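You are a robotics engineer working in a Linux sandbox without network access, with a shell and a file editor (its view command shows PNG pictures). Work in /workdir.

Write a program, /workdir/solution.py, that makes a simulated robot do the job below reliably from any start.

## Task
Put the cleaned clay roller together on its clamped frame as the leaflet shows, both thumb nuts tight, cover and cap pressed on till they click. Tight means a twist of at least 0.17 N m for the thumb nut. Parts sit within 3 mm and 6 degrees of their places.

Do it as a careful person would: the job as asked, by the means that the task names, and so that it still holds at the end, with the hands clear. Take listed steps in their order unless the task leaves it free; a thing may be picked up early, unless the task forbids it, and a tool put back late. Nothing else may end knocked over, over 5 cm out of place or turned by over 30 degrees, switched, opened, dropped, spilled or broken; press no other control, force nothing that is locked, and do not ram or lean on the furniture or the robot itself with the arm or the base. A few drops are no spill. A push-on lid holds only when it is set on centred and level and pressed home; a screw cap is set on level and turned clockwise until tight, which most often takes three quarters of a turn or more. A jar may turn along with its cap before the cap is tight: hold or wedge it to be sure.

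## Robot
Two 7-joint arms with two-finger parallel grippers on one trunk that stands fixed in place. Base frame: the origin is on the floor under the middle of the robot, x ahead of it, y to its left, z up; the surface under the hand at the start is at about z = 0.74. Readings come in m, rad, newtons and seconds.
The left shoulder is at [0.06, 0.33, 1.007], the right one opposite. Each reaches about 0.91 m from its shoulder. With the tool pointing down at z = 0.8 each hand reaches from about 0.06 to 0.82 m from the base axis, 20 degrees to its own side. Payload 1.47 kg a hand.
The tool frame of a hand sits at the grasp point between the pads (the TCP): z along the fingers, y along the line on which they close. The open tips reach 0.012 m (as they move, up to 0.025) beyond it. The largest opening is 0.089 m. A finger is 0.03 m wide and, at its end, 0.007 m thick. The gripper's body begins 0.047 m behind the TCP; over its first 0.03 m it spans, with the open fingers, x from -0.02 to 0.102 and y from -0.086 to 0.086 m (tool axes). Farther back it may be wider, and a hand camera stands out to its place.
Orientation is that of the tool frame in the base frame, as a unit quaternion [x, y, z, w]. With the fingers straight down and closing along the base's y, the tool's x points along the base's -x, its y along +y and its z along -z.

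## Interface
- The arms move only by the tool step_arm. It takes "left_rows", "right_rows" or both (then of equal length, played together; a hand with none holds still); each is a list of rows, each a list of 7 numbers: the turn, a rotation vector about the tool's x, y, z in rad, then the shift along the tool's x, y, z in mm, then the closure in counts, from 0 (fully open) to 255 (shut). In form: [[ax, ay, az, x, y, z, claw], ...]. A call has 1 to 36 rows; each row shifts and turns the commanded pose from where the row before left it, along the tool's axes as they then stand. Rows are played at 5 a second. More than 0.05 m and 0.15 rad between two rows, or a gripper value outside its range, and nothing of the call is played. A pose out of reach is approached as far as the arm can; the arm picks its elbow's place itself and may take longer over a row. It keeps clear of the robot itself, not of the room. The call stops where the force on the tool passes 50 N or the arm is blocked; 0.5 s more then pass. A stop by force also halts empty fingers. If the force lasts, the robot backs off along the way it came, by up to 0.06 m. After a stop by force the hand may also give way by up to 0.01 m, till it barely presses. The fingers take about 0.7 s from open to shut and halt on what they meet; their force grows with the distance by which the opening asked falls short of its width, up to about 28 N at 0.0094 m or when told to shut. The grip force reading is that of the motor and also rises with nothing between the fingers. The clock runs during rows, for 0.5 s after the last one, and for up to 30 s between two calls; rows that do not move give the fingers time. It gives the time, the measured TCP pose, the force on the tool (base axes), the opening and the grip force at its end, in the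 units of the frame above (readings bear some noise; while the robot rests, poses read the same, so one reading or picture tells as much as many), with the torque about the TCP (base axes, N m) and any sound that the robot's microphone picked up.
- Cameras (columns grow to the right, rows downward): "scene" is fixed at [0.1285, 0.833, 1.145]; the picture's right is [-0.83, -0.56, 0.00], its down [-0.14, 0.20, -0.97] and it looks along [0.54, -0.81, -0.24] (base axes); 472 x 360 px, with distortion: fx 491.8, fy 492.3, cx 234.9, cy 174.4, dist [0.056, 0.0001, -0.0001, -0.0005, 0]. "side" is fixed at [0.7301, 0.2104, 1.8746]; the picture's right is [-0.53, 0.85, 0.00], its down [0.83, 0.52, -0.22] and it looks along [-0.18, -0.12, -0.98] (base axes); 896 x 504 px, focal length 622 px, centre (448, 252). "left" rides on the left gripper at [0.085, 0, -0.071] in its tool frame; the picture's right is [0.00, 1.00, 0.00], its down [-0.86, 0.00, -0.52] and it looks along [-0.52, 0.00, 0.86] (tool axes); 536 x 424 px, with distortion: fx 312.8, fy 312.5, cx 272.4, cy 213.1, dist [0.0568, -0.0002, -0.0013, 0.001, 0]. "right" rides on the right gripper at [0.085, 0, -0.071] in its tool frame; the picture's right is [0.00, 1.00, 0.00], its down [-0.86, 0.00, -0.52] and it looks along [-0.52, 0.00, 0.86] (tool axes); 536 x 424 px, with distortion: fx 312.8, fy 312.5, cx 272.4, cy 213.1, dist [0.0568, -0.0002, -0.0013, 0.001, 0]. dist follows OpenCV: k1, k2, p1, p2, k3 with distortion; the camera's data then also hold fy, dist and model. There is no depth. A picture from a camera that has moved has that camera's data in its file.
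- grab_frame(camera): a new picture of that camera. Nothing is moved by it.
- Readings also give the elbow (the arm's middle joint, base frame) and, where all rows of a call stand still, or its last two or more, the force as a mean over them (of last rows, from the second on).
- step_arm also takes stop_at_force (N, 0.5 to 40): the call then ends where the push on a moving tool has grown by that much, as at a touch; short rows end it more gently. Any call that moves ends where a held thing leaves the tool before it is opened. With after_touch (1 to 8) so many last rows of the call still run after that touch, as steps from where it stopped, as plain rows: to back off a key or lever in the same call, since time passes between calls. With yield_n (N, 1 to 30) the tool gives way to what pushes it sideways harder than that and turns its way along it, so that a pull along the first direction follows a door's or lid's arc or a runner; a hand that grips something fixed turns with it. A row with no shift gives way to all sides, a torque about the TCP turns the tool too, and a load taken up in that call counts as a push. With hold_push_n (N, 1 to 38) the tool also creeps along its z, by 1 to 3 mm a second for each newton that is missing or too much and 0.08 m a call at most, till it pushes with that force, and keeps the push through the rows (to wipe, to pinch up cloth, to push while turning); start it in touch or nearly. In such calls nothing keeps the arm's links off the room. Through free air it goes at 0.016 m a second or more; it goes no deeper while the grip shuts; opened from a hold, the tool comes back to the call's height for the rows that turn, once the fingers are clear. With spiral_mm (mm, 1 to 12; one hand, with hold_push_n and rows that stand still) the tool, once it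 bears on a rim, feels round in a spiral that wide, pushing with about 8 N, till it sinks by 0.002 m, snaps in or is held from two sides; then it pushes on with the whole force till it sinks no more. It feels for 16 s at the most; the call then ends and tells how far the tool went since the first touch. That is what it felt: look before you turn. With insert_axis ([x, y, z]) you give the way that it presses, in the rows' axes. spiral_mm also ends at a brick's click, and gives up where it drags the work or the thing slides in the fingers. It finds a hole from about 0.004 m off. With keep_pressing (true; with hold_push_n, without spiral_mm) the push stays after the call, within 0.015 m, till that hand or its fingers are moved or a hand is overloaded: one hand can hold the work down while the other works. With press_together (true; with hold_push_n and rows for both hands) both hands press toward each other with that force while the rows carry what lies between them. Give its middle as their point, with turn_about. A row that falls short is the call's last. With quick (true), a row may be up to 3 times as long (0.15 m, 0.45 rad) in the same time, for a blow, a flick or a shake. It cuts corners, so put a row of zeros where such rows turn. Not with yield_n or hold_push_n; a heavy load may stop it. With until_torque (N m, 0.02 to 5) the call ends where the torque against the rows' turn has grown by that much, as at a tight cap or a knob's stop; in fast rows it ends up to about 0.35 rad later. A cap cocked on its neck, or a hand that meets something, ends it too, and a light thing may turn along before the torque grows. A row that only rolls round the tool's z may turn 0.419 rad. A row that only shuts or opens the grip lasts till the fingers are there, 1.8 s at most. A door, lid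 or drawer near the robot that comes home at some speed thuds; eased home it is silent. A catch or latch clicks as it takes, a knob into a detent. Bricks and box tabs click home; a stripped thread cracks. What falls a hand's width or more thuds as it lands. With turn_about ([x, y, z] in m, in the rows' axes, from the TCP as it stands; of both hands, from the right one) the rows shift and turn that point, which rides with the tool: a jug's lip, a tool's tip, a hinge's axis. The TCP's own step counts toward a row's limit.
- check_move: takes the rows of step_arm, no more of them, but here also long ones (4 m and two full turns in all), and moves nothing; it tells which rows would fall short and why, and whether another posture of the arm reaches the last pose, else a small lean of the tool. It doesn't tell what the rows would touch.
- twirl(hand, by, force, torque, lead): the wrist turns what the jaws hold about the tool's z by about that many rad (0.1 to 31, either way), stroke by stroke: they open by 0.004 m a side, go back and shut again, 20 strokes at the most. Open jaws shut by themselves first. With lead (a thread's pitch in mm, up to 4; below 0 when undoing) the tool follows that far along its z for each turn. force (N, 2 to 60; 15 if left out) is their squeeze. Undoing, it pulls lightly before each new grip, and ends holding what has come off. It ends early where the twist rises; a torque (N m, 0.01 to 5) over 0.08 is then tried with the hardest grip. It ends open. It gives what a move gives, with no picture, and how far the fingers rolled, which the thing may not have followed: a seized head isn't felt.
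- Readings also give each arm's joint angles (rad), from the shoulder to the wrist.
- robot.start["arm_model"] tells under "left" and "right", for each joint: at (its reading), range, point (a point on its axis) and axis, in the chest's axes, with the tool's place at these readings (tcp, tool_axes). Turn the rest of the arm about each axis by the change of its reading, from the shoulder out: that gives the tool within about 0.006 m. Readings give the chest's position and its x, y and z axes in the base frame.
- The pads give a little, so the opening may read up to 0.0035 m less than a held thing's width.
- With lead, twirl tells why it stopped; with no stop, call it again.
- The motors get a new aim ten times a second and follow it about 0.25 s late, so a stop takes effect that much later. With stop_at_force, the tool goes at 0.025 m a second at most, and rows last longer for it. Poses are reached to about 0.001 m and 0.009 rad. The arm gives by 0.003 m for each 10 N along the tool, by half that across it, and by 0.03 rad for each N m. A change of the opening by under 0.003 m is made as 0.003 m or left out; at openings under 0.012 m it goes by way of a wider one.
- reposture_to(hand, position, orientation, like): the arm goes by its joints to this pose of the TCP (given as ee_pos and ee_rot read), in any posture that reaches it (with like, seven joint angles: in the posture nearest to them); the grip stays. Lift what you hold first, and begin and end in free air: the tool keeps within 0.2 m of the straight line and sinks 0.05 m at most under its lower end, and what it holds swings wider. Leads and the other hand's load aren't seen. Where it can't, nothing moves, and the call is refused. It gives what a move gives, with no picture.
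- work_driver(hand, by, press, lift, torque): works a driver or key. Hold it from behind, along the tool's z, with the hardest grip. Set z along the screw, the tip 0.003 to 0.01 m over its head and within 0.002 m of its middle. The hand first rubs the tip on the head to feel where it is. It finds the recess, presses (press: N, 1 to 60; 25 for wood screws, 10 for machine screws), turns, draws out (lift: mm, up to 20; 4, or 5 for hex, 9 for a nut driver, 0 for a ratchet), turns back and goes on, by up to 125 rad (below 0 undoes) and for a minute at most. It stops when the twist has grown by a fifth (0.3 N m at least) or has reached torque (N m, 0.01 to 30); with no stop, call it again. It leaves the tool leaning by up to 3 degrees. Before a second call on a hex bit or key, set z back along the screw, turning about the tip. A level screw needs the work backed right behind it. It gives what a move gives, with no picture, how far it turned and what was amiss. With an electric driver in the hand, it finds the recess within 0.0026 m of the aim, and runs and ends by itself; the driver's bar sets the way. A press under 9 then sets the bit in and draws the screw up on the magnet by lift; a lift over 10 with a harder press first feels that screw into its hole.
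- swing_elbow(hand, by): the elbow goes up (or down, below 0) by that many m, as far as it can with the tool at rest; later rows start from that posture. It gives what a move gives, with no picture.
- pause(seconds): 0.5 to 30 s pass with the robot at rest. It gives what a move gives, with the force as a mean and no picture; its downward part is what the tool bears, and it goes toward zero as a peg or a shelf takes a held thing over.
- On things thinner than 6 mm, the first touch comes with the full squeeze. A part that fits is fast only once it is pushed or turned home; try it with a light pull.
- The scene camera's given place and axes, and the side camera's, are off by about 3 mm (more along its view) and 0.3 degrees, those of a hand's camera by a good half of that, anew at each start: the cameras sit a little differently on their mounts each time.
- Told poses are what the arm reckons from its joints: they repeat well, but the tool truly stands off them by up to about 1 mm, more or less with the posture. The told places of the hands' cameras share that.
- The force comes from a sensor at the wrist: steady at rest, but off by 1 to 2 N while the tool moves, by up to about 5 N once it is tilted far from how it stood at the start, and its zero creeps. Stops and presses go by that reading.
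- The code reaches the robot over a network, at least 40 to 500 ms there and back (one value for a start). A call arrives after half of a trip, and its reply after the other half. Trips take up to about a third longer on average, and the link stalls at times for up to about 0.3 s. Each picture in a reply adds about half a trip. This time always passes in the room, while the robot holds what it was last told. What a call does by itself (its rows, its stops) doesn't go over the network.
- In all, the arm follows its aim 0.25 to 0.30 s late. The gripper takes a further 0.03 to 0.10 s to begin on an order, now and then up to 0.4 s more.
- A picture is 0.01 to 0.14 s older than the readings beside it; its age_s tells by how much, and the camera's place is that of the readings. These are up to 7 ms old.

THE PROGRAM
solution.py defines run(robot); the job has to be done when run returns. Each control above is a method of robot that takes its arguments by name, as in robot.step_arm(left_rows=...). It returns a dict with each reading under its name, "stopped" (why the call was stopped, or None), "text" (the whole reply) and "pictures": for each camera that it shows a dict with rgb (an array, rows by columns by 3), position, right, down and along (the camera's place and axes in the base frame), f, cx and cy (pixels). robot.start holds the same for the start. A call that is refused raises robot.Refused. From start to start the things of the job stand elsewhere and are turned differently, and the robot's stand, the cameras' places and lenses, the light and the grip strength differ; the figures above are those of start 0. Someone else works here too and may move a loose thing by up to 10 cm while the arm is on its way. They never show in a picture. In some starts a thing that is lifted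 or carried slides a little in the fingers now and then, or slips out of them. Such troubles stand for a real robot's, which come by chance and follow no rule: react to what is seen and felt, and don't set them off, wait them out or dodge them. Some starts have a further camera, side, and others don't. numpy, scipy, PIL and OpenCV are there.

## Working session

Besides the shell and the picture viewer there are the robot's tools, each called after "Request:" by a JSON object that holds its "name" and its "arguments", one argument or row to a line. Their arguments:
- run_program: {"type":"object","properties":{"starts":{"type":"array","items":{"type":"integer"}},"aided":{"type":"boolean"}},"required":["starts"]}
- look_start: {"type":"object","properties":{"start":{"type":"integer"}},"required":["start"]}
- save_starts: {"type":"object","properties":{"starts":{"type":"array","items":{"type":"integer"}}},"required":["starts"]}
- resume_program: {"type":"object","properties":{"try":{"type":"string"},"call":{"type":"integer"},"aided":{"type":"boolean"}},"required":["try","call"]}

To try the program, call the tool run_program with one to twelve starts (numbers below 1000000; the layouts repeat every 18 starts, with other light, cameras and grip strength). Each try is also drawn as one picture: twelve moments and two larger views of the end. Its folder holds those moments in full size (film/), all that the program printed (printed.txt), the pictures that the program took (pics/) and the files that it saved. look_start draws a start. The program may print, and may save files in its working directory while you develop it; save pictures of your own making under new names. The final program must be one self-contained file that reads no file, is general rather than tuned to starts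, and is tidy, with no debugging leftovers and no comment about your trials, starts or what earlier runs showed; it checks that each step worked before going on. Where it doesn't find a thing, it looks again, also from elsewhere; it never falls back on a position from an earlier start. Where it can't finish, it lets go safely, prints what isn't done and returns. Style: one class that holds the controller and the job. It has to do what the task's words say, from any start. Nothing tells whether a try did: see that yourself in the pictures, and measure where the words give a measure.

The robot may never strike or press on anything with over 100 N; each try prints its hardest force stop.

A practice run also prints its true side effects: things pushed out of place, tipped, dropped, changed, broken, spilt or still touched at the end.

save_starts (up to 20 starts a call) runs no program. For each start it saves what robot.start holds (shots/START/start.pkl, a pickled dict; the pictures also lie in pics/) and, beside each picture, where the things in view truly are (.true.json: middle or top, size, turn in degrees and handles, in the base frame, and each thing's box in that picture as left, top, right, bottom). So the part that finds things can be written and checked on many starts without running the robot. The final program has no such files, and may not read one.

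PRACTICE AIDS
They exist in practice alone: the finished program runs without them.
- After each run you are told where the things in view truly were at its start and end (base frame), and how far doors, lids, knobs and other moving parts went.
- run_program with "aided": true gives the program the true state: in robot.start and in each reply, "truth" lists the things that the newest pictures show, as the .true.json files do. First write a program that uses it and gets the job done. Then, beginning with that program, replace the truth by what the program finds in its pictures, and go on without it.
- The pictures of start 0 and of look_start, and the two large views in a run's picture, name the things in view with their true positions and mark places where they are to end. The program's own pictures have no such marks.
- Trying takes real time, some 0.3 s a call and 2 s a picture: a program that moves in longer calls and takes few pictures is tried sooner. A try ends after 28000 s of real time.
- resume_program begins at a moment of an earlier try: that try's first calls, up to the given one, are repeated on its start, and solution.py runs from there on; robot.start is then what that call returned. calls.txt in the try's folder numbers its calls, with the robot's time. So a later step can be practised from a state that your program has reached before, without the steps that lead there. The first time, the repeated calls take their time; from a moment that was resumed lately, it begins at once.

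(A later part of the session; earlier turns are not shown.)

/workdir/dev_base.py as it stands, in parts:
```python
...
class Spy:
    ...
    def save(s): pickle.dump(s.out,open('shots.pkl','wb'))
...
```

Request:
{"name": "run_program", "arguments": {
  "starts": [427,428,429,430,431,432,433,434,435]
}}

```text
start 427: the program ran to its end; ended at 1121 s after 447 calls; force stops 0; side effects: none; picture: runs/034_start427/film.png
truly, at the start (base frame, m): roller bush middle [0.429, 0.359, 0.748], turned 116.0 degrees; long roller middle [0.65, 0.386, 0.83], turned -64.0 degrees; roller gear middle [0.421, 0.119, 0.748], turned 34.0 degrees; roller bush middle [0.385, 0.379, 0.748], turned 162.0 degrees; short roller middle [0.621, 0.446, 0.818], turned -64.0 degrees; roller gear middle [0.459, -0.024, 0.748], turned -146.0 degrees; spacer tube middle [0.592, 0.506, 0.815], turned -64.0 degrees; spacer tube middle [0.502, 0.463, 0.815], turned -64.0 degrees; roller side plate middle [0.685, -0.192, 0.758], turned 75.0 degrees; roller hand crank middle [0.444, -0.281, 0.761], turned 106.0 degrees; thumb nut middle [0.724, 0.047, 0.748], turned 97.0 degrees; thumb nut middle [0.553, -0.008, 0.748], turned -74.0 degrees; gear cover middle [0.716, 0.149, 0.75], turned 10.0 degrees; shaft cap middle [0.563, -0.064, 0.748], turned -30.0 degrees
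truly, at the end (base frame, m): roller bush middle [0.608, 0.093, 0.769], turned -93.0 degrees; long roller middle [0.583, 0.093, 0.847], turned 180.0 degrees; short roller middle [0.608, 0.093, 0.835], turned -76.0 degrees; roller gear middle [0.608, 0.094, 0.899], turned -165.0 degrees; spacer tube middle [0.582, 0.202, 0.824], turned -76.0 degrees; spacer tube middle [0.608, 0.147, 0.824], turned -165.0 degrees; roller side plate middle [0.595, 0.144, 0.885], turned -90.0 degrees; roller hand crank middle [0.583, 0.067, 0.933], turned -90.0 degrees; thumb nut middle [0.608, 0.148, 0.899], turned -111.0 degrees; thumb nut middle [0.582, 0.202, 0.899], turned 62.0 degrees; gear cover middle [0.595, 0.093, 0.901], turned -90.0 degrees; shaft cap middle [0.583, 0.093, 0.93], turned -61.0 degrees; wrapped clay bar middle [0.485, -0.56, 0.749], turned -82.0 degrees; pink mailer left inner wall middle [0.5, -0.672, 0.741], turned to 0.0 degrees (shut 90.0, open 0.0); pink mailer left wall top middle [0.5, -0.704, 0.741], turned to 0.0 degrees (shut 90.0, open 0.0); pink mailer left front ear middle [0.415, -0.745, 0.741], turned to -0.0 degrees (shut 90.0, open 0.0)
truly, parts that move: pink mailer left inner wall turns from 90 (shut) to 0 (open) degrees: 0 at the start, 0 to 0 on the way, 0 at the end; pink mailer left wall top turns from 90 (shut) to 0 (open) degrees: 0 at the start, 0 to 0 on the way, 0 at the end; pink mailer left front ear turns from 90 (shut) to 0 (open) degrees: -0 at the start, -0 to -0 on the way, -0 at the end
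The clay roller is put together.

start 428: the program ran to its end; ended at 1345 s after 438 calls; force stops 0; side effects: none; picture: runs/034_start428/film.png
truly, at the start (base frame, m): roller bush middle [0.457, 0.343, 0.748], turned 57.0 degrees; long roller middle [0.752, 0.29, 0.83], turned -82.0 degrees; roller gear middle [0.536, -0.095, 0.748], turned -179.0 degrees; roller bush middle [0.699, 0.014, 0.76], turned -147.0 degrees; short roller middle [0.743, 0.356, 0.818], turned -82.0 degrees; roller gear middle [0.425, -0.045, 0.748], turned 66.0 degrees; spacer tube middle [0.733, 0.423, 0.815], turned -82.0 degrees; spacer tube middle [0.634, 0.408, 0.815], turned -82.0 degrees; roller side plate middle [0.547, -0.29, 0.746], turned 152.0 degrees; roller hand crank middle [0.472, 0.033, 0.761], turned -167.0 degrees; thumb nut middle [0.548, 0.07, 0.748], turned 69.0 degrees; thumb nut middle [0.485, 0.215, 0.748], turned 69.0 degrees; gear cover middle [0.732, -0.08, 0.75], turned -37.0 degrees; shaft cap middle [0.486, 0.118, 0.748], turned -7.0 degrees; roller parts board middle [0.694, 0.347, 0.76], turned -82.0 degrees
truly, at the end (base frame, m): roller bush middle [0.633, 0.043, 0.769], turned 17.0 degrees; long roller middle [0.633, 0.043, 0.847], turned -177.0 degrees; roller bush middle [0.658, 0.043, 0.769], turned -118.0 degrees; short roller middle [0.658, 0.042, 0.835], turned -74.0 degrees; roller gear middle [0.658, 0.042, 0.899], turned 15.0 degrees; spacer tube middle [0.632, 0.152, 0.824], turned -165.0 degrees; spacer tube middle [0.659, 0.098, 0.824], turned 75.0 degrees; roller side plate middle [0.646, 0.094, 0.885], turned -90.0 degrees; roller hand crank middle [0.634, 0.016, 0.933], turned -88.0 degrees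; thumb nut middle [0.658, 0.098, 0.899], turned 173.0 degrees; thumb nut middle [0.632, 0.152, 0.899], turned 71.0 degrees; gear cover middle [0.646, 0.043, 0.901], turned -90.0 degrees; shaft cap middle [0.633, 0.043, 0.93], turned 38.0 degrees; wrapped clay bar middle [0.535, -0.61, 0.749], turned -82.0 degrees; pink mailer left inner wall middle [0.55, -0.722, 0.741], turned to 0.0 degrees (shut 90.0, open 0.0); pink mailer left front ear middle [0.465, -0.795, 0.741], turned to -0.0 degrees (shut 90.0, open 0.0)
truly, parts that move: pink mailer left inner wall turns from 90 (shut) to 0 (open) degrees: 0 at the start, 0 to 0 on the way, 0 at the end; pink mailer left front ear turns from 90 (shut) to 0 (open) degrees: -0 at the start, -0 to -0 on the way, -0 at the end
The gear needs another try: the fingers missed it.
The clay roller is put together.

start 429: the program ran to its end; ended at 1316 s after 494 calls; force stops 0; side effects: none; picture: runs/034_start429/film.png
truly, at the start (base frame, m): roller bush middle [0.466, 0.153, 0.748], turned -113.0 degrees; long roller middle [0.63, 0.173, 0.83], turned -88.0 degrees; roller gear middle [0.471, -0.326, 0.748], turned 127.0 degrees; roller bush middle [0.635, 0.0, 0.76], turned -6.0 degrees; short roller middle [0.628, 0.24, 0.818], turned -88.0 degrees; roller gear middle [0.467, -0.137, 0.748], turned 91.0 degrees; spacer tube middle [0.626, 0.307, 0.815], turned -88.0 degrees; spacer tube middle [0.526, 0.304, 0.815], turned -88.0 degrees; roller side plate middle [0.766, -0.391, 0.746], turned 83.0 degrees; roller hand crank middle [0.482, -0.024, 0.761], turned 96.0 degrees; thumb nut middle [0.459, -0.201, 0.748], turned -27.0 degrees; thumb nut middle [0.732, -0.034, 0.748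], turned -150.0 degrees; gear cover middle [0.591, -0.214, 0.75], turned -169.0 degrees; shaft cap middle [0.632, -0.485, 0.748], turned 85.0 degrees
truly, at the end (base frame, m): roller bush middle [0.583, -0.107, 0.77], turned -142.0 degrees; long roller middle [0.583, -0.107, 0.847], turned 180.0 degrees; roller gear middle [0.608, -0.108, 0.899], turned 105.0 degrees; roller bush middle [0.608, -0.108, 0.769], turned 129.0 degrees; short roller middle [0.608, -0.108, 0.835], turned -167.0 degrees; roller gear middle [0.583, -0.107, 0.899], turned 89.0 degrees; spacer tube middle [0.608, -0.052, 0.824], turned 75.0 degrees; spacer tube middle [0.582, 0.002, 0.824], turned 135.0 degrees; roller side plate middle [0.595, -0.056, 0.885], turned -90.0 degrees; roller hand crank middle [0.582, -0.133, 0.933], turned -91.0 degrees; thumb nut middle [0.582, 0.002, 0.899], turned 155.0 degrees; thumb nut middle [0.608, -0.052, 0.899], turned -84.0 degrees; gear cover middle [0.595, -0.107, 0.901], turned -90.0 degrees; shaft cap middle [0.583, -0.107, 0.93], turned -109.0 degrees; wrapped clay bar middle [0.485, -0.76, 0.749], turned -82.0 degrees; candle packet middle [0.595, -0.76, 0.749], turned -100.0 degrees
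The gear needs another try: it is not where it was seen.
The clay roller is put together.

start 430: the program ran to its end; ended at 1316 s after 498 calls; force stops 0; side effects: none; picture: runs/034_start430/film.png
truly, at the start (base frame, m): roller bush middle [0.536, -0.192, 0.76], turned -109.0 degrees; long roller middle [0.626, 0.044, 0.83], turned -94.0 degrees; roller gear middle [0.4, -0.312, 0.748], turned -28.0 degrees; roller bush middle [0.717, 0.033, 0.748], turned 129.0 degrees; short roller middle [0.631, 0.111, 0.818], turned -94.0 degrees; roller gear middle [0.385, -0.388, 0.748], turned -134.0 degrees; spacer tube middle [0.636, 0.178, 0.815], turned -94.0 degrees; spacer tube middle [0.536, 0.185, 0.815], turned -94.0 degrees; roller side plate middle [0.738, -0.503, 0.754], turned 104.0 degrees; roller hand crank middle [0.413, -0.151, 0.761], turned 111.0 degrees; thumb nut middle [0.465, -0.317, 0.748], turned 100.0 degrees; thumb nut middle [0.738, -0.066, 0.748], turned -33.0 degrees; gear cover middle [0.727, -0.167, 0.75], turned -34.0 degrees; shaft cap middle [0.5, -0.587, 0.748], turned -84.0 degrees; roller parts board middle [0.581, 0.112, 0.76], turned -94.0 degrees
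truly, at the end (base frame, m): roller bush middle [0.607, -0.208, 0.769], turned -57.0 degrees; long roller middle [0.582, -0.207, 0.847], turned -90.0 degrees; roller gear middle [0.583, -0.207, 0.899], turned 90.0 degrees; roller bush middle [0.582, -0.207, 0.77], turned -155.0 degrees; short roller middle [0.607, -0.207, 0.835], turned 17.0 degrees; roller gear middle [0.608, -0.207, 0.899], turned -163.0 degrees; spacer tube middle [0.582, -0.098, 0.824], turned 30.0 degrees; spacer tube middle [0.608, -0.153, 0.824], turned 90.0 degrees; roller side plate middle [0.595, -0.156, 0.885], turned -90.0 degrees; roller hand crank middle [0.583, -0.234, 0.933], turned -89.0 degrees; thumb nut middle [0.582, -0.098, 0.899], turned -77.0 degrees; thumb nut middle [0.608, -0.152, 0.899], turned 62.0 degrees; gear cover middle [0.595, -0.207, 0.901], turned -90.0 degrees; shaft cap middle [0.583, -0.207, 0.93], turned -9.0 degrees
The spacer tube needs another try: it is not where it was seen.
The spacer tube needs another try: a closer look does not show it.
The spacer tube needs another try: a closer look does not show it.
The spacer tube needs another try: a closer look does not show it.
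The clay roller is put together.

start 431: the program ran to its end; ended at 1193 s after 445 calls; force stops 0; side effects: none; picture: runs/034_start431/film.png
truly, at the start (base frame, m): roller bush middle [0.461, 0.338, 0.748], turned -149.0 degrees; long roller middle [0.683, 0.341, 0.83], turned -94.0 degrees; roller gear middle [0.745, -0.049, 0.748], turned -33.0 degrees; roller bush middle [0.775, 0.297, 0.748], turned -123.0 degrees; short roller middle [0.687, 0.408, 0.818], turned -94.0 degrees; roller gear middle [0.516, -0.219, 0.748], turned -82.0 degrees; spacer tube middle [0.692, 0.475, 0.815], turned -94.0 degrees; spacer tube middle [0.592, 0.482, 0.815], turned -94.0 degrees; roller side plate middle [0.681, -0.344, 0.746], turned -166.0 degrees; roller hand crank middle [0.547, -0.092, 0.761], turned -11.0 degrees; thumb nut middle [0.557, 0.162, 0.748], turned 56.0 degrees; thumb nut middle [0.457, 0.256, 0.748], turned -99.0 degrees; gear cover middle [0.806, 0.005, 0.75], turned -1.0 degrees; shaft cap middle [0.442, 0.124, 0.748], turned -56.0 degrees
truly, at the end (base frame, m): roller bush middle [0.633, 0.043, 0.77], turned 69.0 degrees; long roller middle [0.633, 0.043, 0.847], turned -88.0 degrees; roller gear middle [0.634, 0.043, 0.899], turned -88.0 degrees; roller bush middle [0.658, 0.043, 0.769], turned -122.0 degrees; short roller middle [0.658, 0.043, 0.835], turned -75.0 degrees; roller gear middle [0.658, 0.043, 0.899], turned 15.0 degrees; spacer tube middle [0.658, 0.098, 0.824], turned -90.0 degrees; spacer tube middle [0.632, 0.152, 0.824], turned 165.0 degrees; roller side plate middle [0.646, 0.094, 0.885], turned -90.0 degrees; roller hand crank middle [0.634, 0.016, 0.933], turned -89.0 degrees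; thumb nut middle [0.658, 0.098, 0.899], turned 45.0 degrees; thumb nut middle [0.632, 0.152, 0.899], turned 54.0 degrees; gear cover middle [0.646, 0.043, 0.901], turned -90.0 degrees; shaft cap middle [0.633, 0.043, 0.93], turned -55.0 degrees; wrapped clay bar middle [0.535, -0.61, 0.749], turned -82.0 degrees; pink mailer left inner wall middle [0.55, -0.722, 0.741], turned to 0.0 degrees (shut 90.0, open 0.0)
truly, parts that move: pink mailer left inner wall turns from 90 (shut) to 0 (open) degrees: 0 at the start, 0 to 0 on the way, 0 at the end
The clay roller is put together.

start 432: the program ran to its end; ended at 1171 s after 405 calls; force stops 0; side effects: none; picture: runs/034_start432/film.png
truly, at the start (base frame, m): roller bush middle [0.552, 0.102, 0.76], turned -6.0 degrees; long roller middle [0.681, 0.304, 0.83], turned -87.0 degrees; roller gear middle [0.441, -0.059, 0.748], turned 142.0 degrees; roller bush middle [0.591, 0.176, 0.748], turned -121.0 degrees; short roller middle [0.677, 0.37, 0.818], turned -87.0 degrees; roller gear middle [0.376, 0.053, 0.748], turned 137.0 degrees; spacer tube middle [0.673, 0.437, 0.815], turned -87.0 degrees; spacer tube middle [0.573, 0.431, 0.815], turned -87.0 degrees; roller side plate middle [0.806, -0.219, 0.746], turned 154.0 degrees; roller hand crank middle [0.637, -0.121, 0.761], turned -136.0 degrees; thumb nut middle [0.516, -0.161, 0.748], turned -40.0 degrees; thumb nut middle [0.693, 0.131, 0.748], turned 160.0 degrees; gear cover middle [0.431, -0.36, 0.75], turned -80.0 degrees; shaft cap middle [0.481, -0.219, 0.748], turned -44.0 degrees; cheek rest middle [0.66, -0.235, 0.746], turned -90.0 degrees
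truly, at the end (base frame, m): roller bush middle [0.607, -0.007, 0.769], turned 130.0 degrees; long roller middle [0.583, -0.007, 0.847], turned -176.0 degrees; roller gear middle [0.584, -0.007, 0.899], turned -87.0 degrees; roller bush middle [0.583, -0.008, 0.77], turned -2.0 degrees; short roller middle [0.608, -0.006, 0.835], turned -76.0 degrees; roller gear middle [0.608, -0.006, 0.899], turned 14.0 degrees; spacer tube middle [0.583, 0.102, 0.824], turned -74.0 degrees; spacer tube middle [0.608, 0.048, 0.824], turned 180.0 degrees; roller side plate middle [0.596, 0.044, 0.885], turned -90.0 degrees; roller hand crank middle [0.585, -0.033, 0.933], turned -87.0 degrees; thumb nut middle [0.582, 0.102, 0.899], turned -129.0 degrees; thumb nut middle [0.608, 0.048, 0.899], turned -2.0 degrees; gear cover middle [0.596, -0.007, 0.901], turned -90.0 degrees; shaft cap middle [0.584, -0.006, 0.93], turned -14.0 degrees; wrapped clay bar middle [0.485, -0.66, 0.749], turned -82.0 degrees; candle packet middle [0.595, -0.66, 0.749], turned -100.0 degrees
The clay roller is put together.

start 433: the program ran to its end; ended at 1356 s after 511 calls; force stops 0; side effects: none; picture: runs/034_start433/film.png
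truly, at the start (base frame, m): roller bush middle [0.558, 0.189, 0.76], turned 47.0 degrees; long roller middle [0.51, 0.315, 0.83], turned -98.0 degrees; roller gear middle [0.664, -0.296, 0.748], turned -167.0 degrees; roller bush middle [0.711, 0.252, 0.748], turned 175.0 degrees; short roller middle [0.519, 0.382, 0.818], turned -98.0 degrees; roller gear middle [0.475, -0.037, 0.748], turned -142.0 degrees; spacer tube middle [0.528, 0.448, 0.815], turned -98.0 degrees; spacer tube middle [0.428, 0.461, 0.815], turned -98.0 degrees; roller side plate middle [0.632, -0.109, 0.753], turned 6.0 degrees; roller hand crank middle [0.452, 0.067, 0.761], turned 175.0 degrees; thumb nut middle [0.407, 0.186, 0.748], turned -160.0 degrees; thumb nut middle [0.492, -0.286, 0.748], turned -178.0 degrees; gear cover middle [0.696, 0.058, 0.75], turned -70.0 degrees; shaft cap middle [0.395, -0.168, 0.748], turned -136.0 degrees; roller parts board middle [0.469, 0.386, 0.76], turned -98.0 degrees; cheek rest middle [0.66, -0.185, 0.746], turned -90.0 degrees
truly, at the end (base frame, m): roller bush middle [0.608, 0.042, 0.77], turned 150.0 degrees; long roller middle [0.582, 0.043, 0.847], turned -88.0 degrees; roller gear middle [0.608, 0.043, 0.899], turned -165.0 degrees; roller bush middle [0.582, 0.043, 0.769], turned 100.0 degrees; short roller middle [0.607, 0.043, 0.835], turned -161.0 degrees; roller gear middle [0.583, 0.043, 0.899], turned 1.0 degrees; spacer tube middle [0.608, 0.098, 0.824], turned 90.0 degrees; spacer tube middle [0.582, 0.152, 0.824], turned -165.0 degrees; roller side plate middle [0.595, 0.094, 0.885], turned -90.0 degrees; roller hand crank middle [0.583, 0.016, 0.933], turned -89.0 degrees; thumb nut middle [0.608, 0.098, 0.899],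 turned 87.0 degrees; thumb nut middle [0.582, 0.152, 0.899], turned 110.0 degrees; gear cover middle [0.595, 0.043, 0.901], turned -90.0 degrees; shaft cap middle [0.582, 0.043, 0.93], turned 134.0 degrees; wrapped clay bar middle [0.485, -0.61, 0.749], turned -82.0 degrees; pink mailer left inner wall middle [0.5, -0.722, 0.741], turned to 0.0 degrees (shut 90.0, open 0.0)
truly, parts that move: pink mailer left inner wall turns from 90 (shut) to 0 (open) degrees: 0 at the start, 0 to 0 on the way, 0 at the end
The crank needs another try: it has slipped out.
The clay roller is put together.

start 434: the program ran to its end; ended at 1129 s after 428 calls; force stops 0; side effects: none; picture: runs/034_start434/film.png
truly, at the start (base frame, m): roller bush middle [0.751, 0.211, 0.748], turned 45.0 degrees; long roller middle [0.767, 0.358, 0.83], turned -82.0 degrees; roller gear middle [0.698, -0.1, 0.748], turned -26.0 degrees; roller bush middle [0.481, 0.329, 0.748], turned -55.0 degrees; short roller middle [0.757, 0.424, 0.818], turned -82.0 degrees; roller gear middle [0.525, -0.242, 0.748], turned -95.0 degrees; spacer tube middle [0.748, 0.491, 0.815], turned -82.0 degrees; spacer tube middle [0.649, 0.476, 0.815], turned -82.0 degrees; roller side plate middle [0.665, -0.331, 0.746], turned -174.0 degrees; roller hand crank middle [0.5, -0.012, 0.761], turned -47.0 degrees; thumb nut middle [0.492, 0.137, 0.748], turned 80.0 degrees; thumb nut middle [0.566, 0.432, 0.748], turned -72.0 degrees; gear cover middle [0.46, -0.108, 0.75], turned 118.0 degrees; shaft cap middle [0.518, -0.305, 0.748], turned 13.0 degrees
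truly, at the end (base frame, m): roller bush middle [0.657, 0.043, 0.769], turned 75.0 degrees; long roller middle [0.632, 0.044, 0.847], turned -178.0 degrees; roller gear middle [0.632, 0.044, 0.899], turned -88.0 degrees; roller bush middle [0.633, 0.044, 0.769], turned 31.0 degrees; short roller middle [0.658, 0.043, 0.835], turned -75.0 degrees; roller gear middle [0.657, 0.044, 0.899], turned -165.0 degrees; spacer tube middle [0.632, 0.152, 0.824], turned -76.0 degrees; spacer tube middle [0.658, 0.098, 0.824], turned -88.0 degrees; roller side plate middle [0.645, 0.094, 0.885], turned -90.0 degrees; roller hand crank middle [0.632, 0.017, 0.933], turned -90.0 degrees; thumb nut middle [0.658, 0.098, 0.899], turned -126.0 degrees; thumb nut middle [0.632, 0.152, 0.899], turned -9.0 degrees; gear cover middle [0.645, 0.043, 0.901], turned -90.0 degrees; shaft cap middle [0.632, 0.044, 0.93], turned 177.0 degrees; wrapped clay bar middle [0.535, -0.61, 0.749], turned -82.0 degrees; pink mailer left inner wall middle [0.55, -0.722, 0.741], turned to 0.0 degrees (shut 90.0, open 0.0)
truly, parts that move: pink mailer left inner wall turns from 90 (shut) to 0 (open) degrees: 0 at the start, 0 to 0 on the way, 0 at the end
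The clay roller is put together.

start 435: the program ran to its end; ended at 1264 s after 469 calls; force stops 0; side effects: none; picture: runs/034_start435/film.png
truly, at the start (base frame, m): roller bush middle [0.762, -0.043, 0.748], turned 134.0 degrees; long roller middle [0.632, 0.233, 0.83], turned -60.0 degrees; roller gear middle [0.543, -0.133, 0.748], turned 90.0 degrees; roller bush middle [0.496, -0.042, 0.748], turned -179.0 degrees; short roller middle [0.599, 0.291, 0.818], turned -60.0 degrees; roller gear middle [0.718, -0.177, 0.748], turned 148.0 degrees; spacer tube middle [0.565, 0.349, 0.815], turned -60.0 degrees; spacer tube middle [0.478, 0.3, 0.815], turned -60.0 degrees; roller side plate middle [0.524, -0.364, 0.746], turned 23.0 degrees; roller hand crank middle [0.457, -0.257, 0.761], turned -165.0 degrees; thumb nut middle [0.764, 0.022, 0.748], turned 130.0 degrees; thumb nut middle [0.518, -0.205, 0.748], turned 89.0 degrees; gear cover middle [0.604, -0.264, 0.75], turned -101.0 degrees; shaft cap middle [0.518, 0.045, 0.748], turned -78.0 degrees; roller parts board middle [0.556, 0.264, 0.76], turned -60.0 degrees
truly, at the end (base frame, m): roller bush middle [0.658, -0.056, 0.769], turned 150.0 degrees; long roller middle [0.633, -0.057, 0.847], turned -180.0 degrees; roller gear middle [0.633, -0.057, 0.899], turned -179.0 degrees; roller bush middle [0.632, -0.057, 0.77], turned 75.0 degrees; short roller middle [0.658, -0.056, 0.835], turned -165.0 degrees; roller gear middle [0.658, -0.056, 0.899], turned -165.0 degrees; spacer tube middle [0.632, 0.052, 0.824], turned 165.0 degrees; spacer tube middle [0.658, -0.002, 0.824], turned 120.0 degrees; roller side plate middle [0.645, -0.005, 0.885], turned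 -90.0 degrees; roller hand crank middle [0.633, -0.084, 0.933], turned -89.0 degrees; thumb nut middle [0.658, -0.002, 0.899], turned 120.0 degrees; thumb nut middle [0.632, 0.052, 0.899], turned -87.0 degrees; gear cover middle [0.645, -0.056, 0.901], turned -90.0 degrees; shaft cap middle [0.633, -0.057, 0.93], turned -139.0 degrees; wrapped clay bar middle [0.535, -0.71, 0.749], turned -82.0 degrees; candle packet middle [0.645, -0.71, 0.749], turned -100.0 degrees
The thumb nut needs another try: it is not where it was seen.
The clay roller is put together.
```

```bash
cd /workdir; for s in 427 428 430; do ls runs/034_start$s/pics/*.png | wc -l; done; python3 - <<'E'
from PIL import Image, ImageDraw
import glob
def sheet(s,sel,out,cols=6,w=268,h=212):
    fs=sorted(glob.glob(f'runs/034_start{s}/pics/*.png'))[sel]
    im=Image.new('RGB',(cols*w,-(-len(fs)//cols)*h))
    for i,f in enumerate(fs):
        t=Image.open(f).convert('RGB').resize((w,h)); ImageDraw.Draw(t).text((3,3),f.split('/')[-1],fill=(255,255,0)); im.paste(t,(i%cols*w,i//cols*h))
    im.save(out)
sheet(427,slice(-30,None),'pics/s427.png'); sheet(428,slice(-30,None),'pics/s428.png'); sheet(430,slice(30,66),'pics/s430.png')
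E
```

```text
89
92
105
```

View /workdir/pics/s427.png

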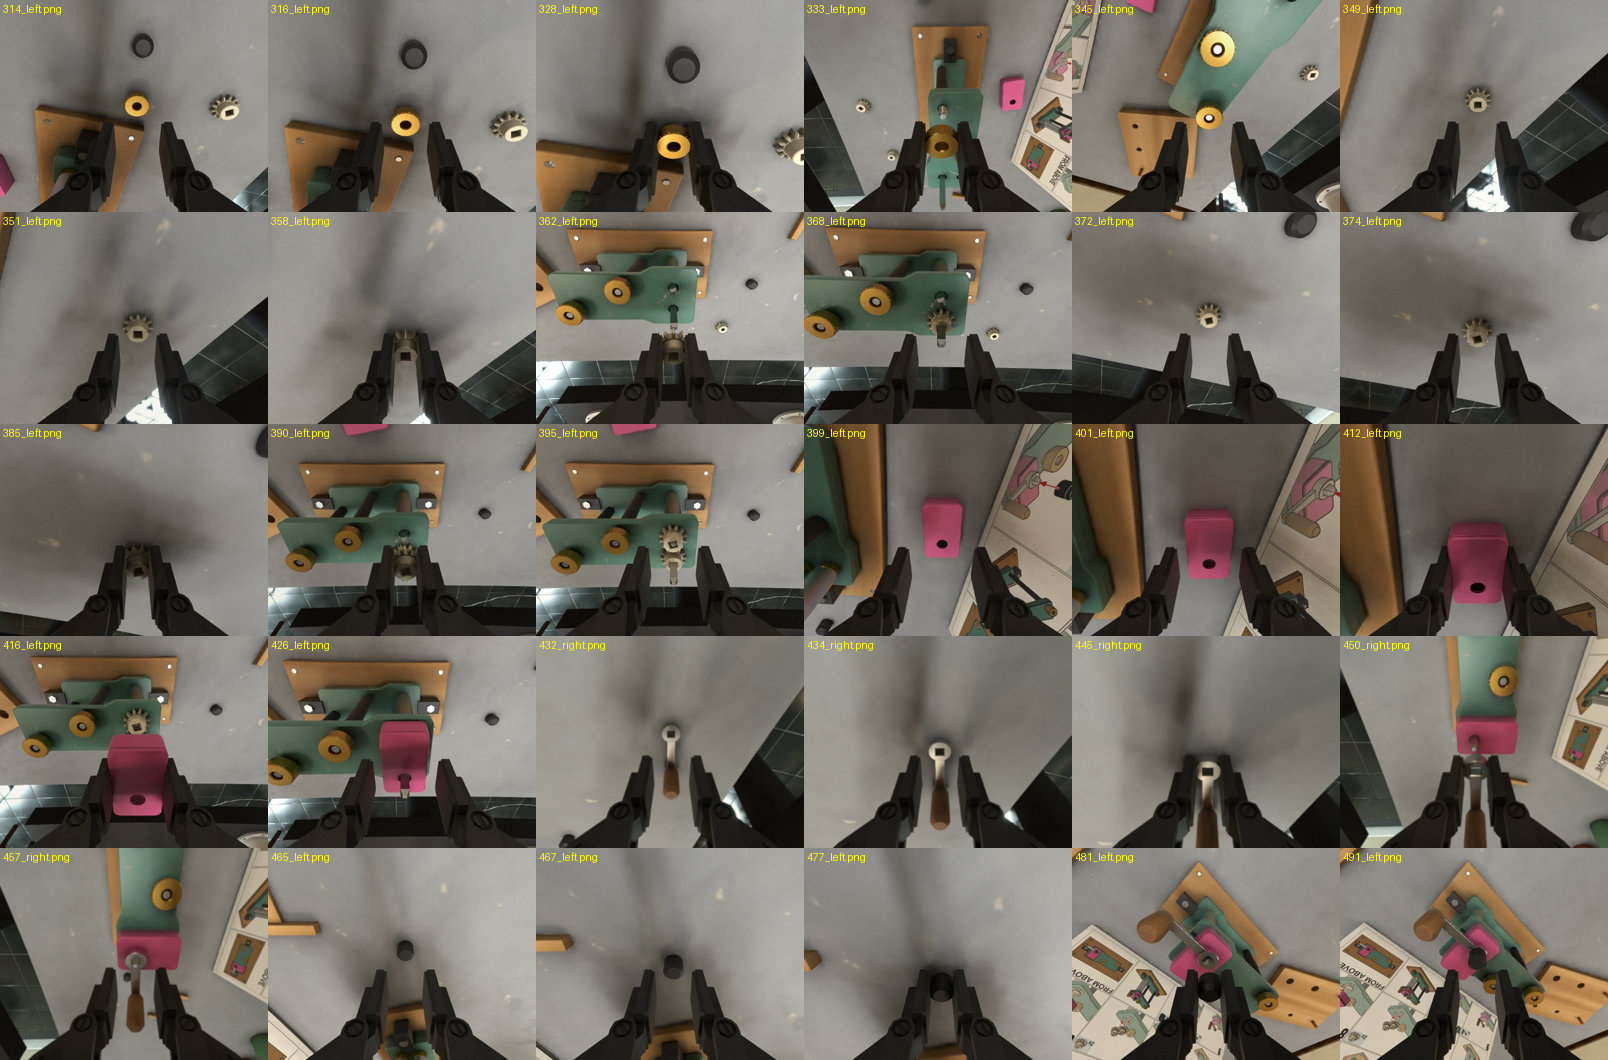

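View /workdir/pics/s428.png

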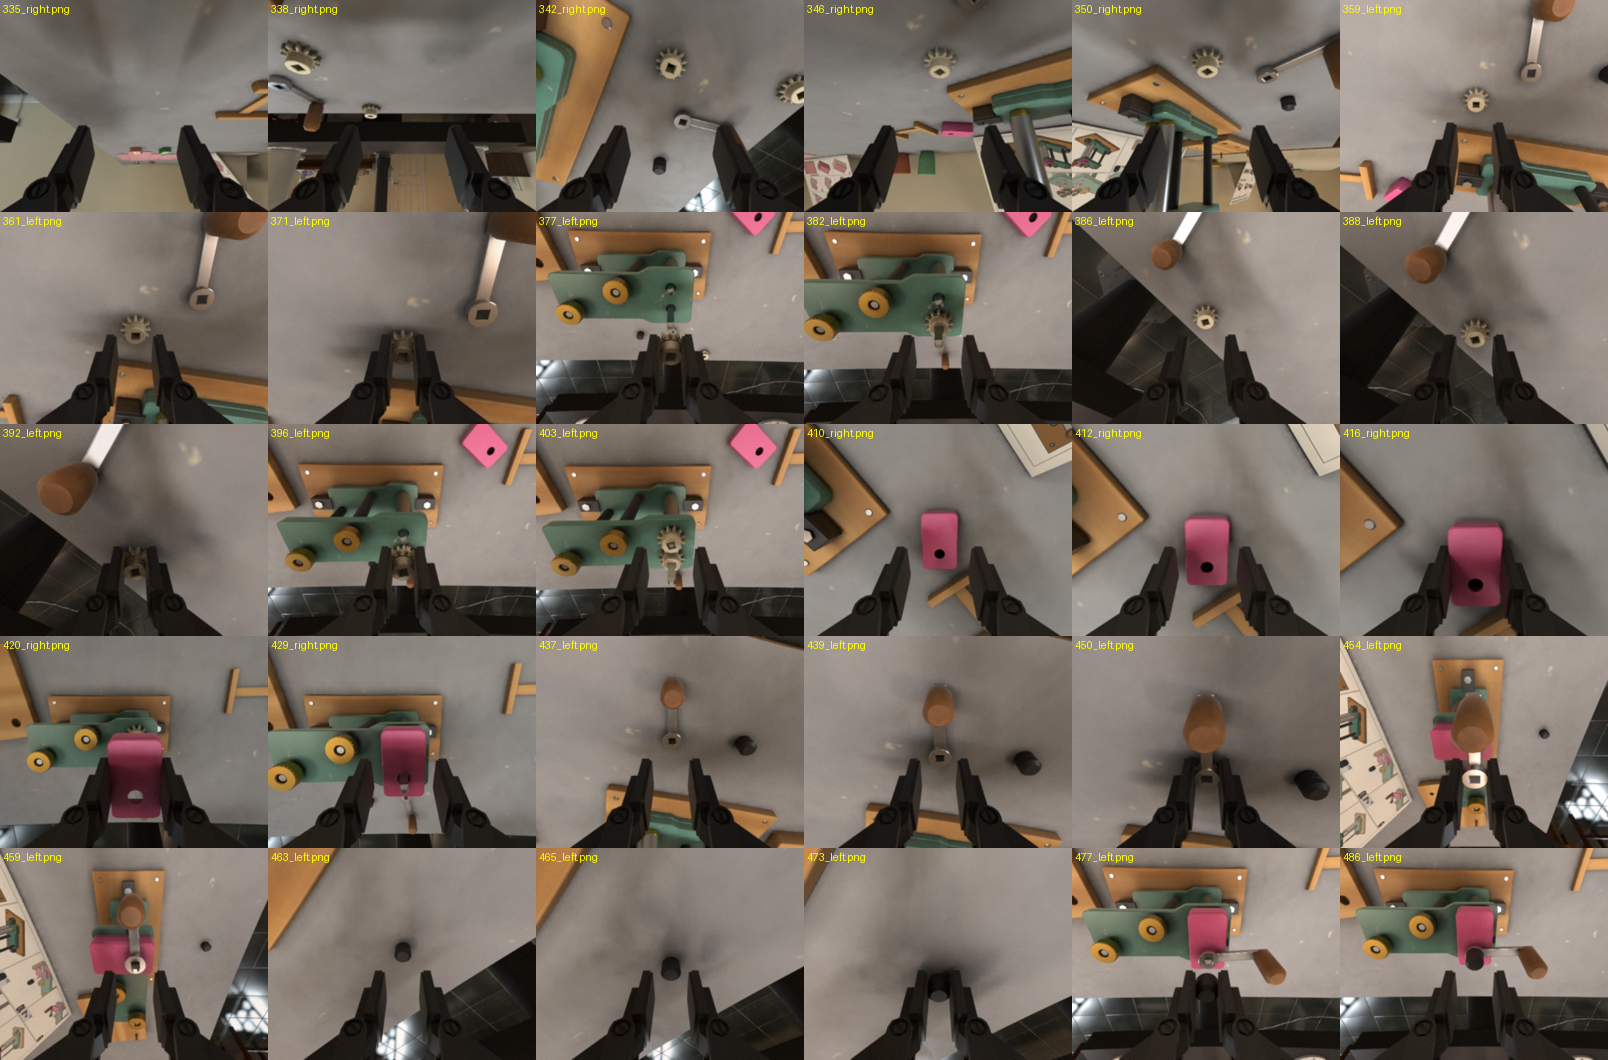

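View /workdir/pics/s430.png

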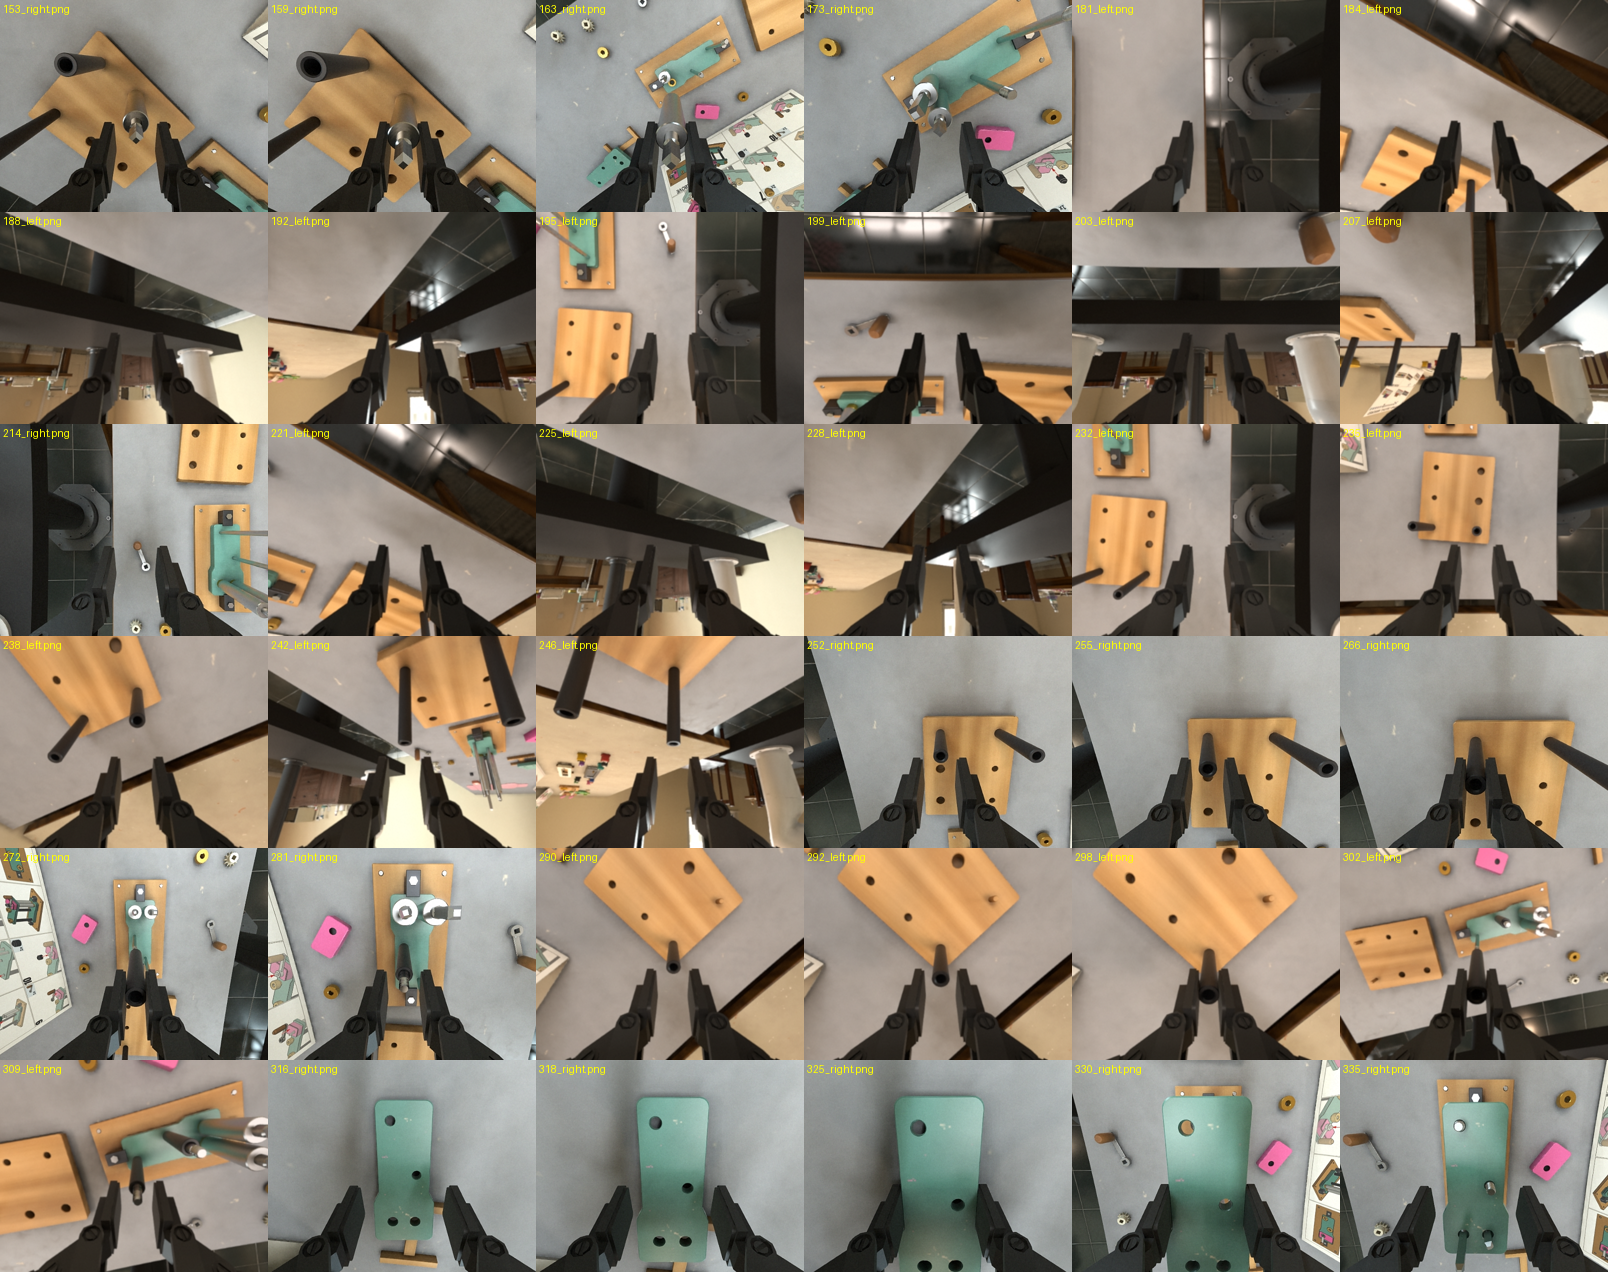

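```bash
cd /workdir && cat t_pics.py | head -40; echo ----; cat t_stock.py | head -50; ls runs/034_start430/pics | head -30 | tr '\n' ' '; python3 - <<'E'
from PIL import Image, ImageDraw
import glob
def sheet(fs,out,cols=5,w=322,h=254):
    im=Image.new('RGB',(cols*w,-(-len(fs)//cols)*h))
    for i,f in enumerate(fs):
        t=Image.open(f).convert('RGB').resize((w,h)); ImageDraw.Draw(t).text((3,3),f[10:13]+f[14:],fill=(255,255,0)); im.paste(t,(i%cols*w,i//cols*h))
    im.save(out)
a=[f for f in sorted(glob.glob('runs/034_start430/pics/*.png')) if not f.split('/')[-1].startswith('000')][:10]
b=[f for f in sorted(glob.glob('runs/034_start427/pics/*.png')) if not f.split('/')[-1].startswith('000')][17:27]
sheet(a+b,'pics/s430.png')
E
```

```text
from dev import *
import json,sys,time
def picture(f):
    p=json.load(open(f[:-4]+'.json')); p['rgb']=np.array(Image.open(f).convert('RGB')); return p
def replay(run):
    n=int(run.split('start')[1]); start=pickle.load(open(f'/workdir/shots/{n%18}/start.pkl','rb'))
    job=RollerAssembly(Record(start=start)); job.camera_offsets=dict.fromkeys(HANDS,np.zeros(3))
    files=[f for f in sorted(glob.glob(f'/workdir/runs/{run}/pics/*.png'),key=lambda f:int(f.split('/')[-1].split('_')[0])) if '/000_' not in f]
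    start['pictures']['scene']=picture(f'/workdir/runs/{run}/pics/000_scene.png')
    def shot(k,opening=OPEN):
        f=files[k] if k<0 or k<10 else [f for f in files if int(f.split('/')[-1].split('_')[0])==k][0]
        p=picture(f); s=job.develop(f.split('_')[-1][:-4],make_shot(p,told_camera(p)@inverse(CAMERA_MOUNT),opening)); s.raw=p['rgb']; return s
    S=[shot(k) for k in range(10)]
    for h in HANDS: job.tune_camera(h,[s for s in S if s.hand==h])
    return job,S,shot
if __name__=='__main__':
    job,S,shot=replay(sys.argv[1]); rec=job.recognise
    def spy(t,shots):
        r=rec(t,shots); print(t.model.name,f'{r[0]:.2f}',None if r[1] is None else (apply(r[1],t.model.centre).round(),round(lean(r[1])))); return r
    job.recognise=spy; job.take_stock(S); print(job.greys)
    for m in (GEAR,):
        for sc,p in sorted(locate(m,S,[o for o in job.others() if o[0] is not m],m.stances[:1]),key=lambda x:-x[0]): print(f'{sc:.2f}',apply(p,m.centre).round())
----
from surveys import *
import sys,time
def stock(L,cache=True):
    S,T=survey(L)
    job=RollerAssembly(Record(start=pickle.load(open(f'/workdir/shots/{L}/start.pkl','rb'))))
    for h in HANDS: job.tune_camera(h,[s for s in S if s.hand==h])
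    job.take_stock(S)
    pickle.dump(dict(things=[(t.model.name,t.pose,t.state) for t in job.things],clutter=job.clutter,bare=job.bare,greys=job.greys,mounts=job.mounts),open(f'/workdir/runs/{SURV[L]}/stock.pkl','wb'))
    return job,S,T
def cached(L,shots=False):
    job=RollerAssembly(Record(start=pickle.load(open(f'/workdir/shots/{L}/start.pkl','rb'))))
    d=pickle.load(open(f'/workdir/runs/{SURV[L]}/stock.pkl','rb')); job.things.append(Record(model=SHEET))
    for t,(n,p,st) in zip(job.things,d.pop('things')): t.pose,t.state=p,st
    vars(job).update(d); job.frames=dict.fromkeys(HANDS,job.frame.pose)
    if not shots: return job
    S,T=survey(L); return job,[job.develop(s.hand,s) for s in S],T
if __name__=='__main__':
  for L in map(int,sys.argv[1:]):
    t0=time.time(); job,S,T=stock(L); dt=time.time()-t0
    items=[(NAMES[t['name']],true_pose(t)) for t in T if t['name'] in NAMES]; out=[]
    for t in job.things:
        m=t.model
        if t.state=='lost': out.append(m.name+':LOST'); continue
        if m is SHEET: out.append(f'leaf {(t.pose[:2,3]-job.frame.pose[:2,3]).round()} {heading(t.pose):.0f}')
        if m in (SHEET,FRAME): continue
        d,P=min([(np.linalg.norm(apply(t.pose,m.centre)-apply(P,m.centre)),P) for mm,P in items if mm is m],key=lambda x:x[0])
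        a=abs(wrapped(heading(P)-heading(t.pose),m.symmetry)) if m.symmetry else 0
        sc=examine(m,t.pose,S,job.others(t),0)[0]
        out.append(f'{m.name.split()[0 if "roller" in m.name else -1][:5]}{sc*100:.0f}'+(f'(d{d:.0f})' if d>3 else '')+(f'(a{a:.0f})' if a>4 else '')+(f'(t{lean(t.pose):.0f})' if lean(t.pose)>3 else ''))
    print(L,*out,len(job.clutter)//3,round(dt),flush=True)
000_left.json 000_left.png 000_right.json 000_right.png 000_scene.json 000_scene.png 000_side.json 000_side.png 018_left.json 018_left.png 021_left.json 021_left.png 025_left.json 025_left.png 028_left.json 028_left.png 032_left.json 032_left.png 039_right.json 039_right.png 042_right.json 042_right.png 046_right.json 046_right.png 049_right.json 049_right.png 053_right.json 053_right.png 059_right.json 059_right.png 
```

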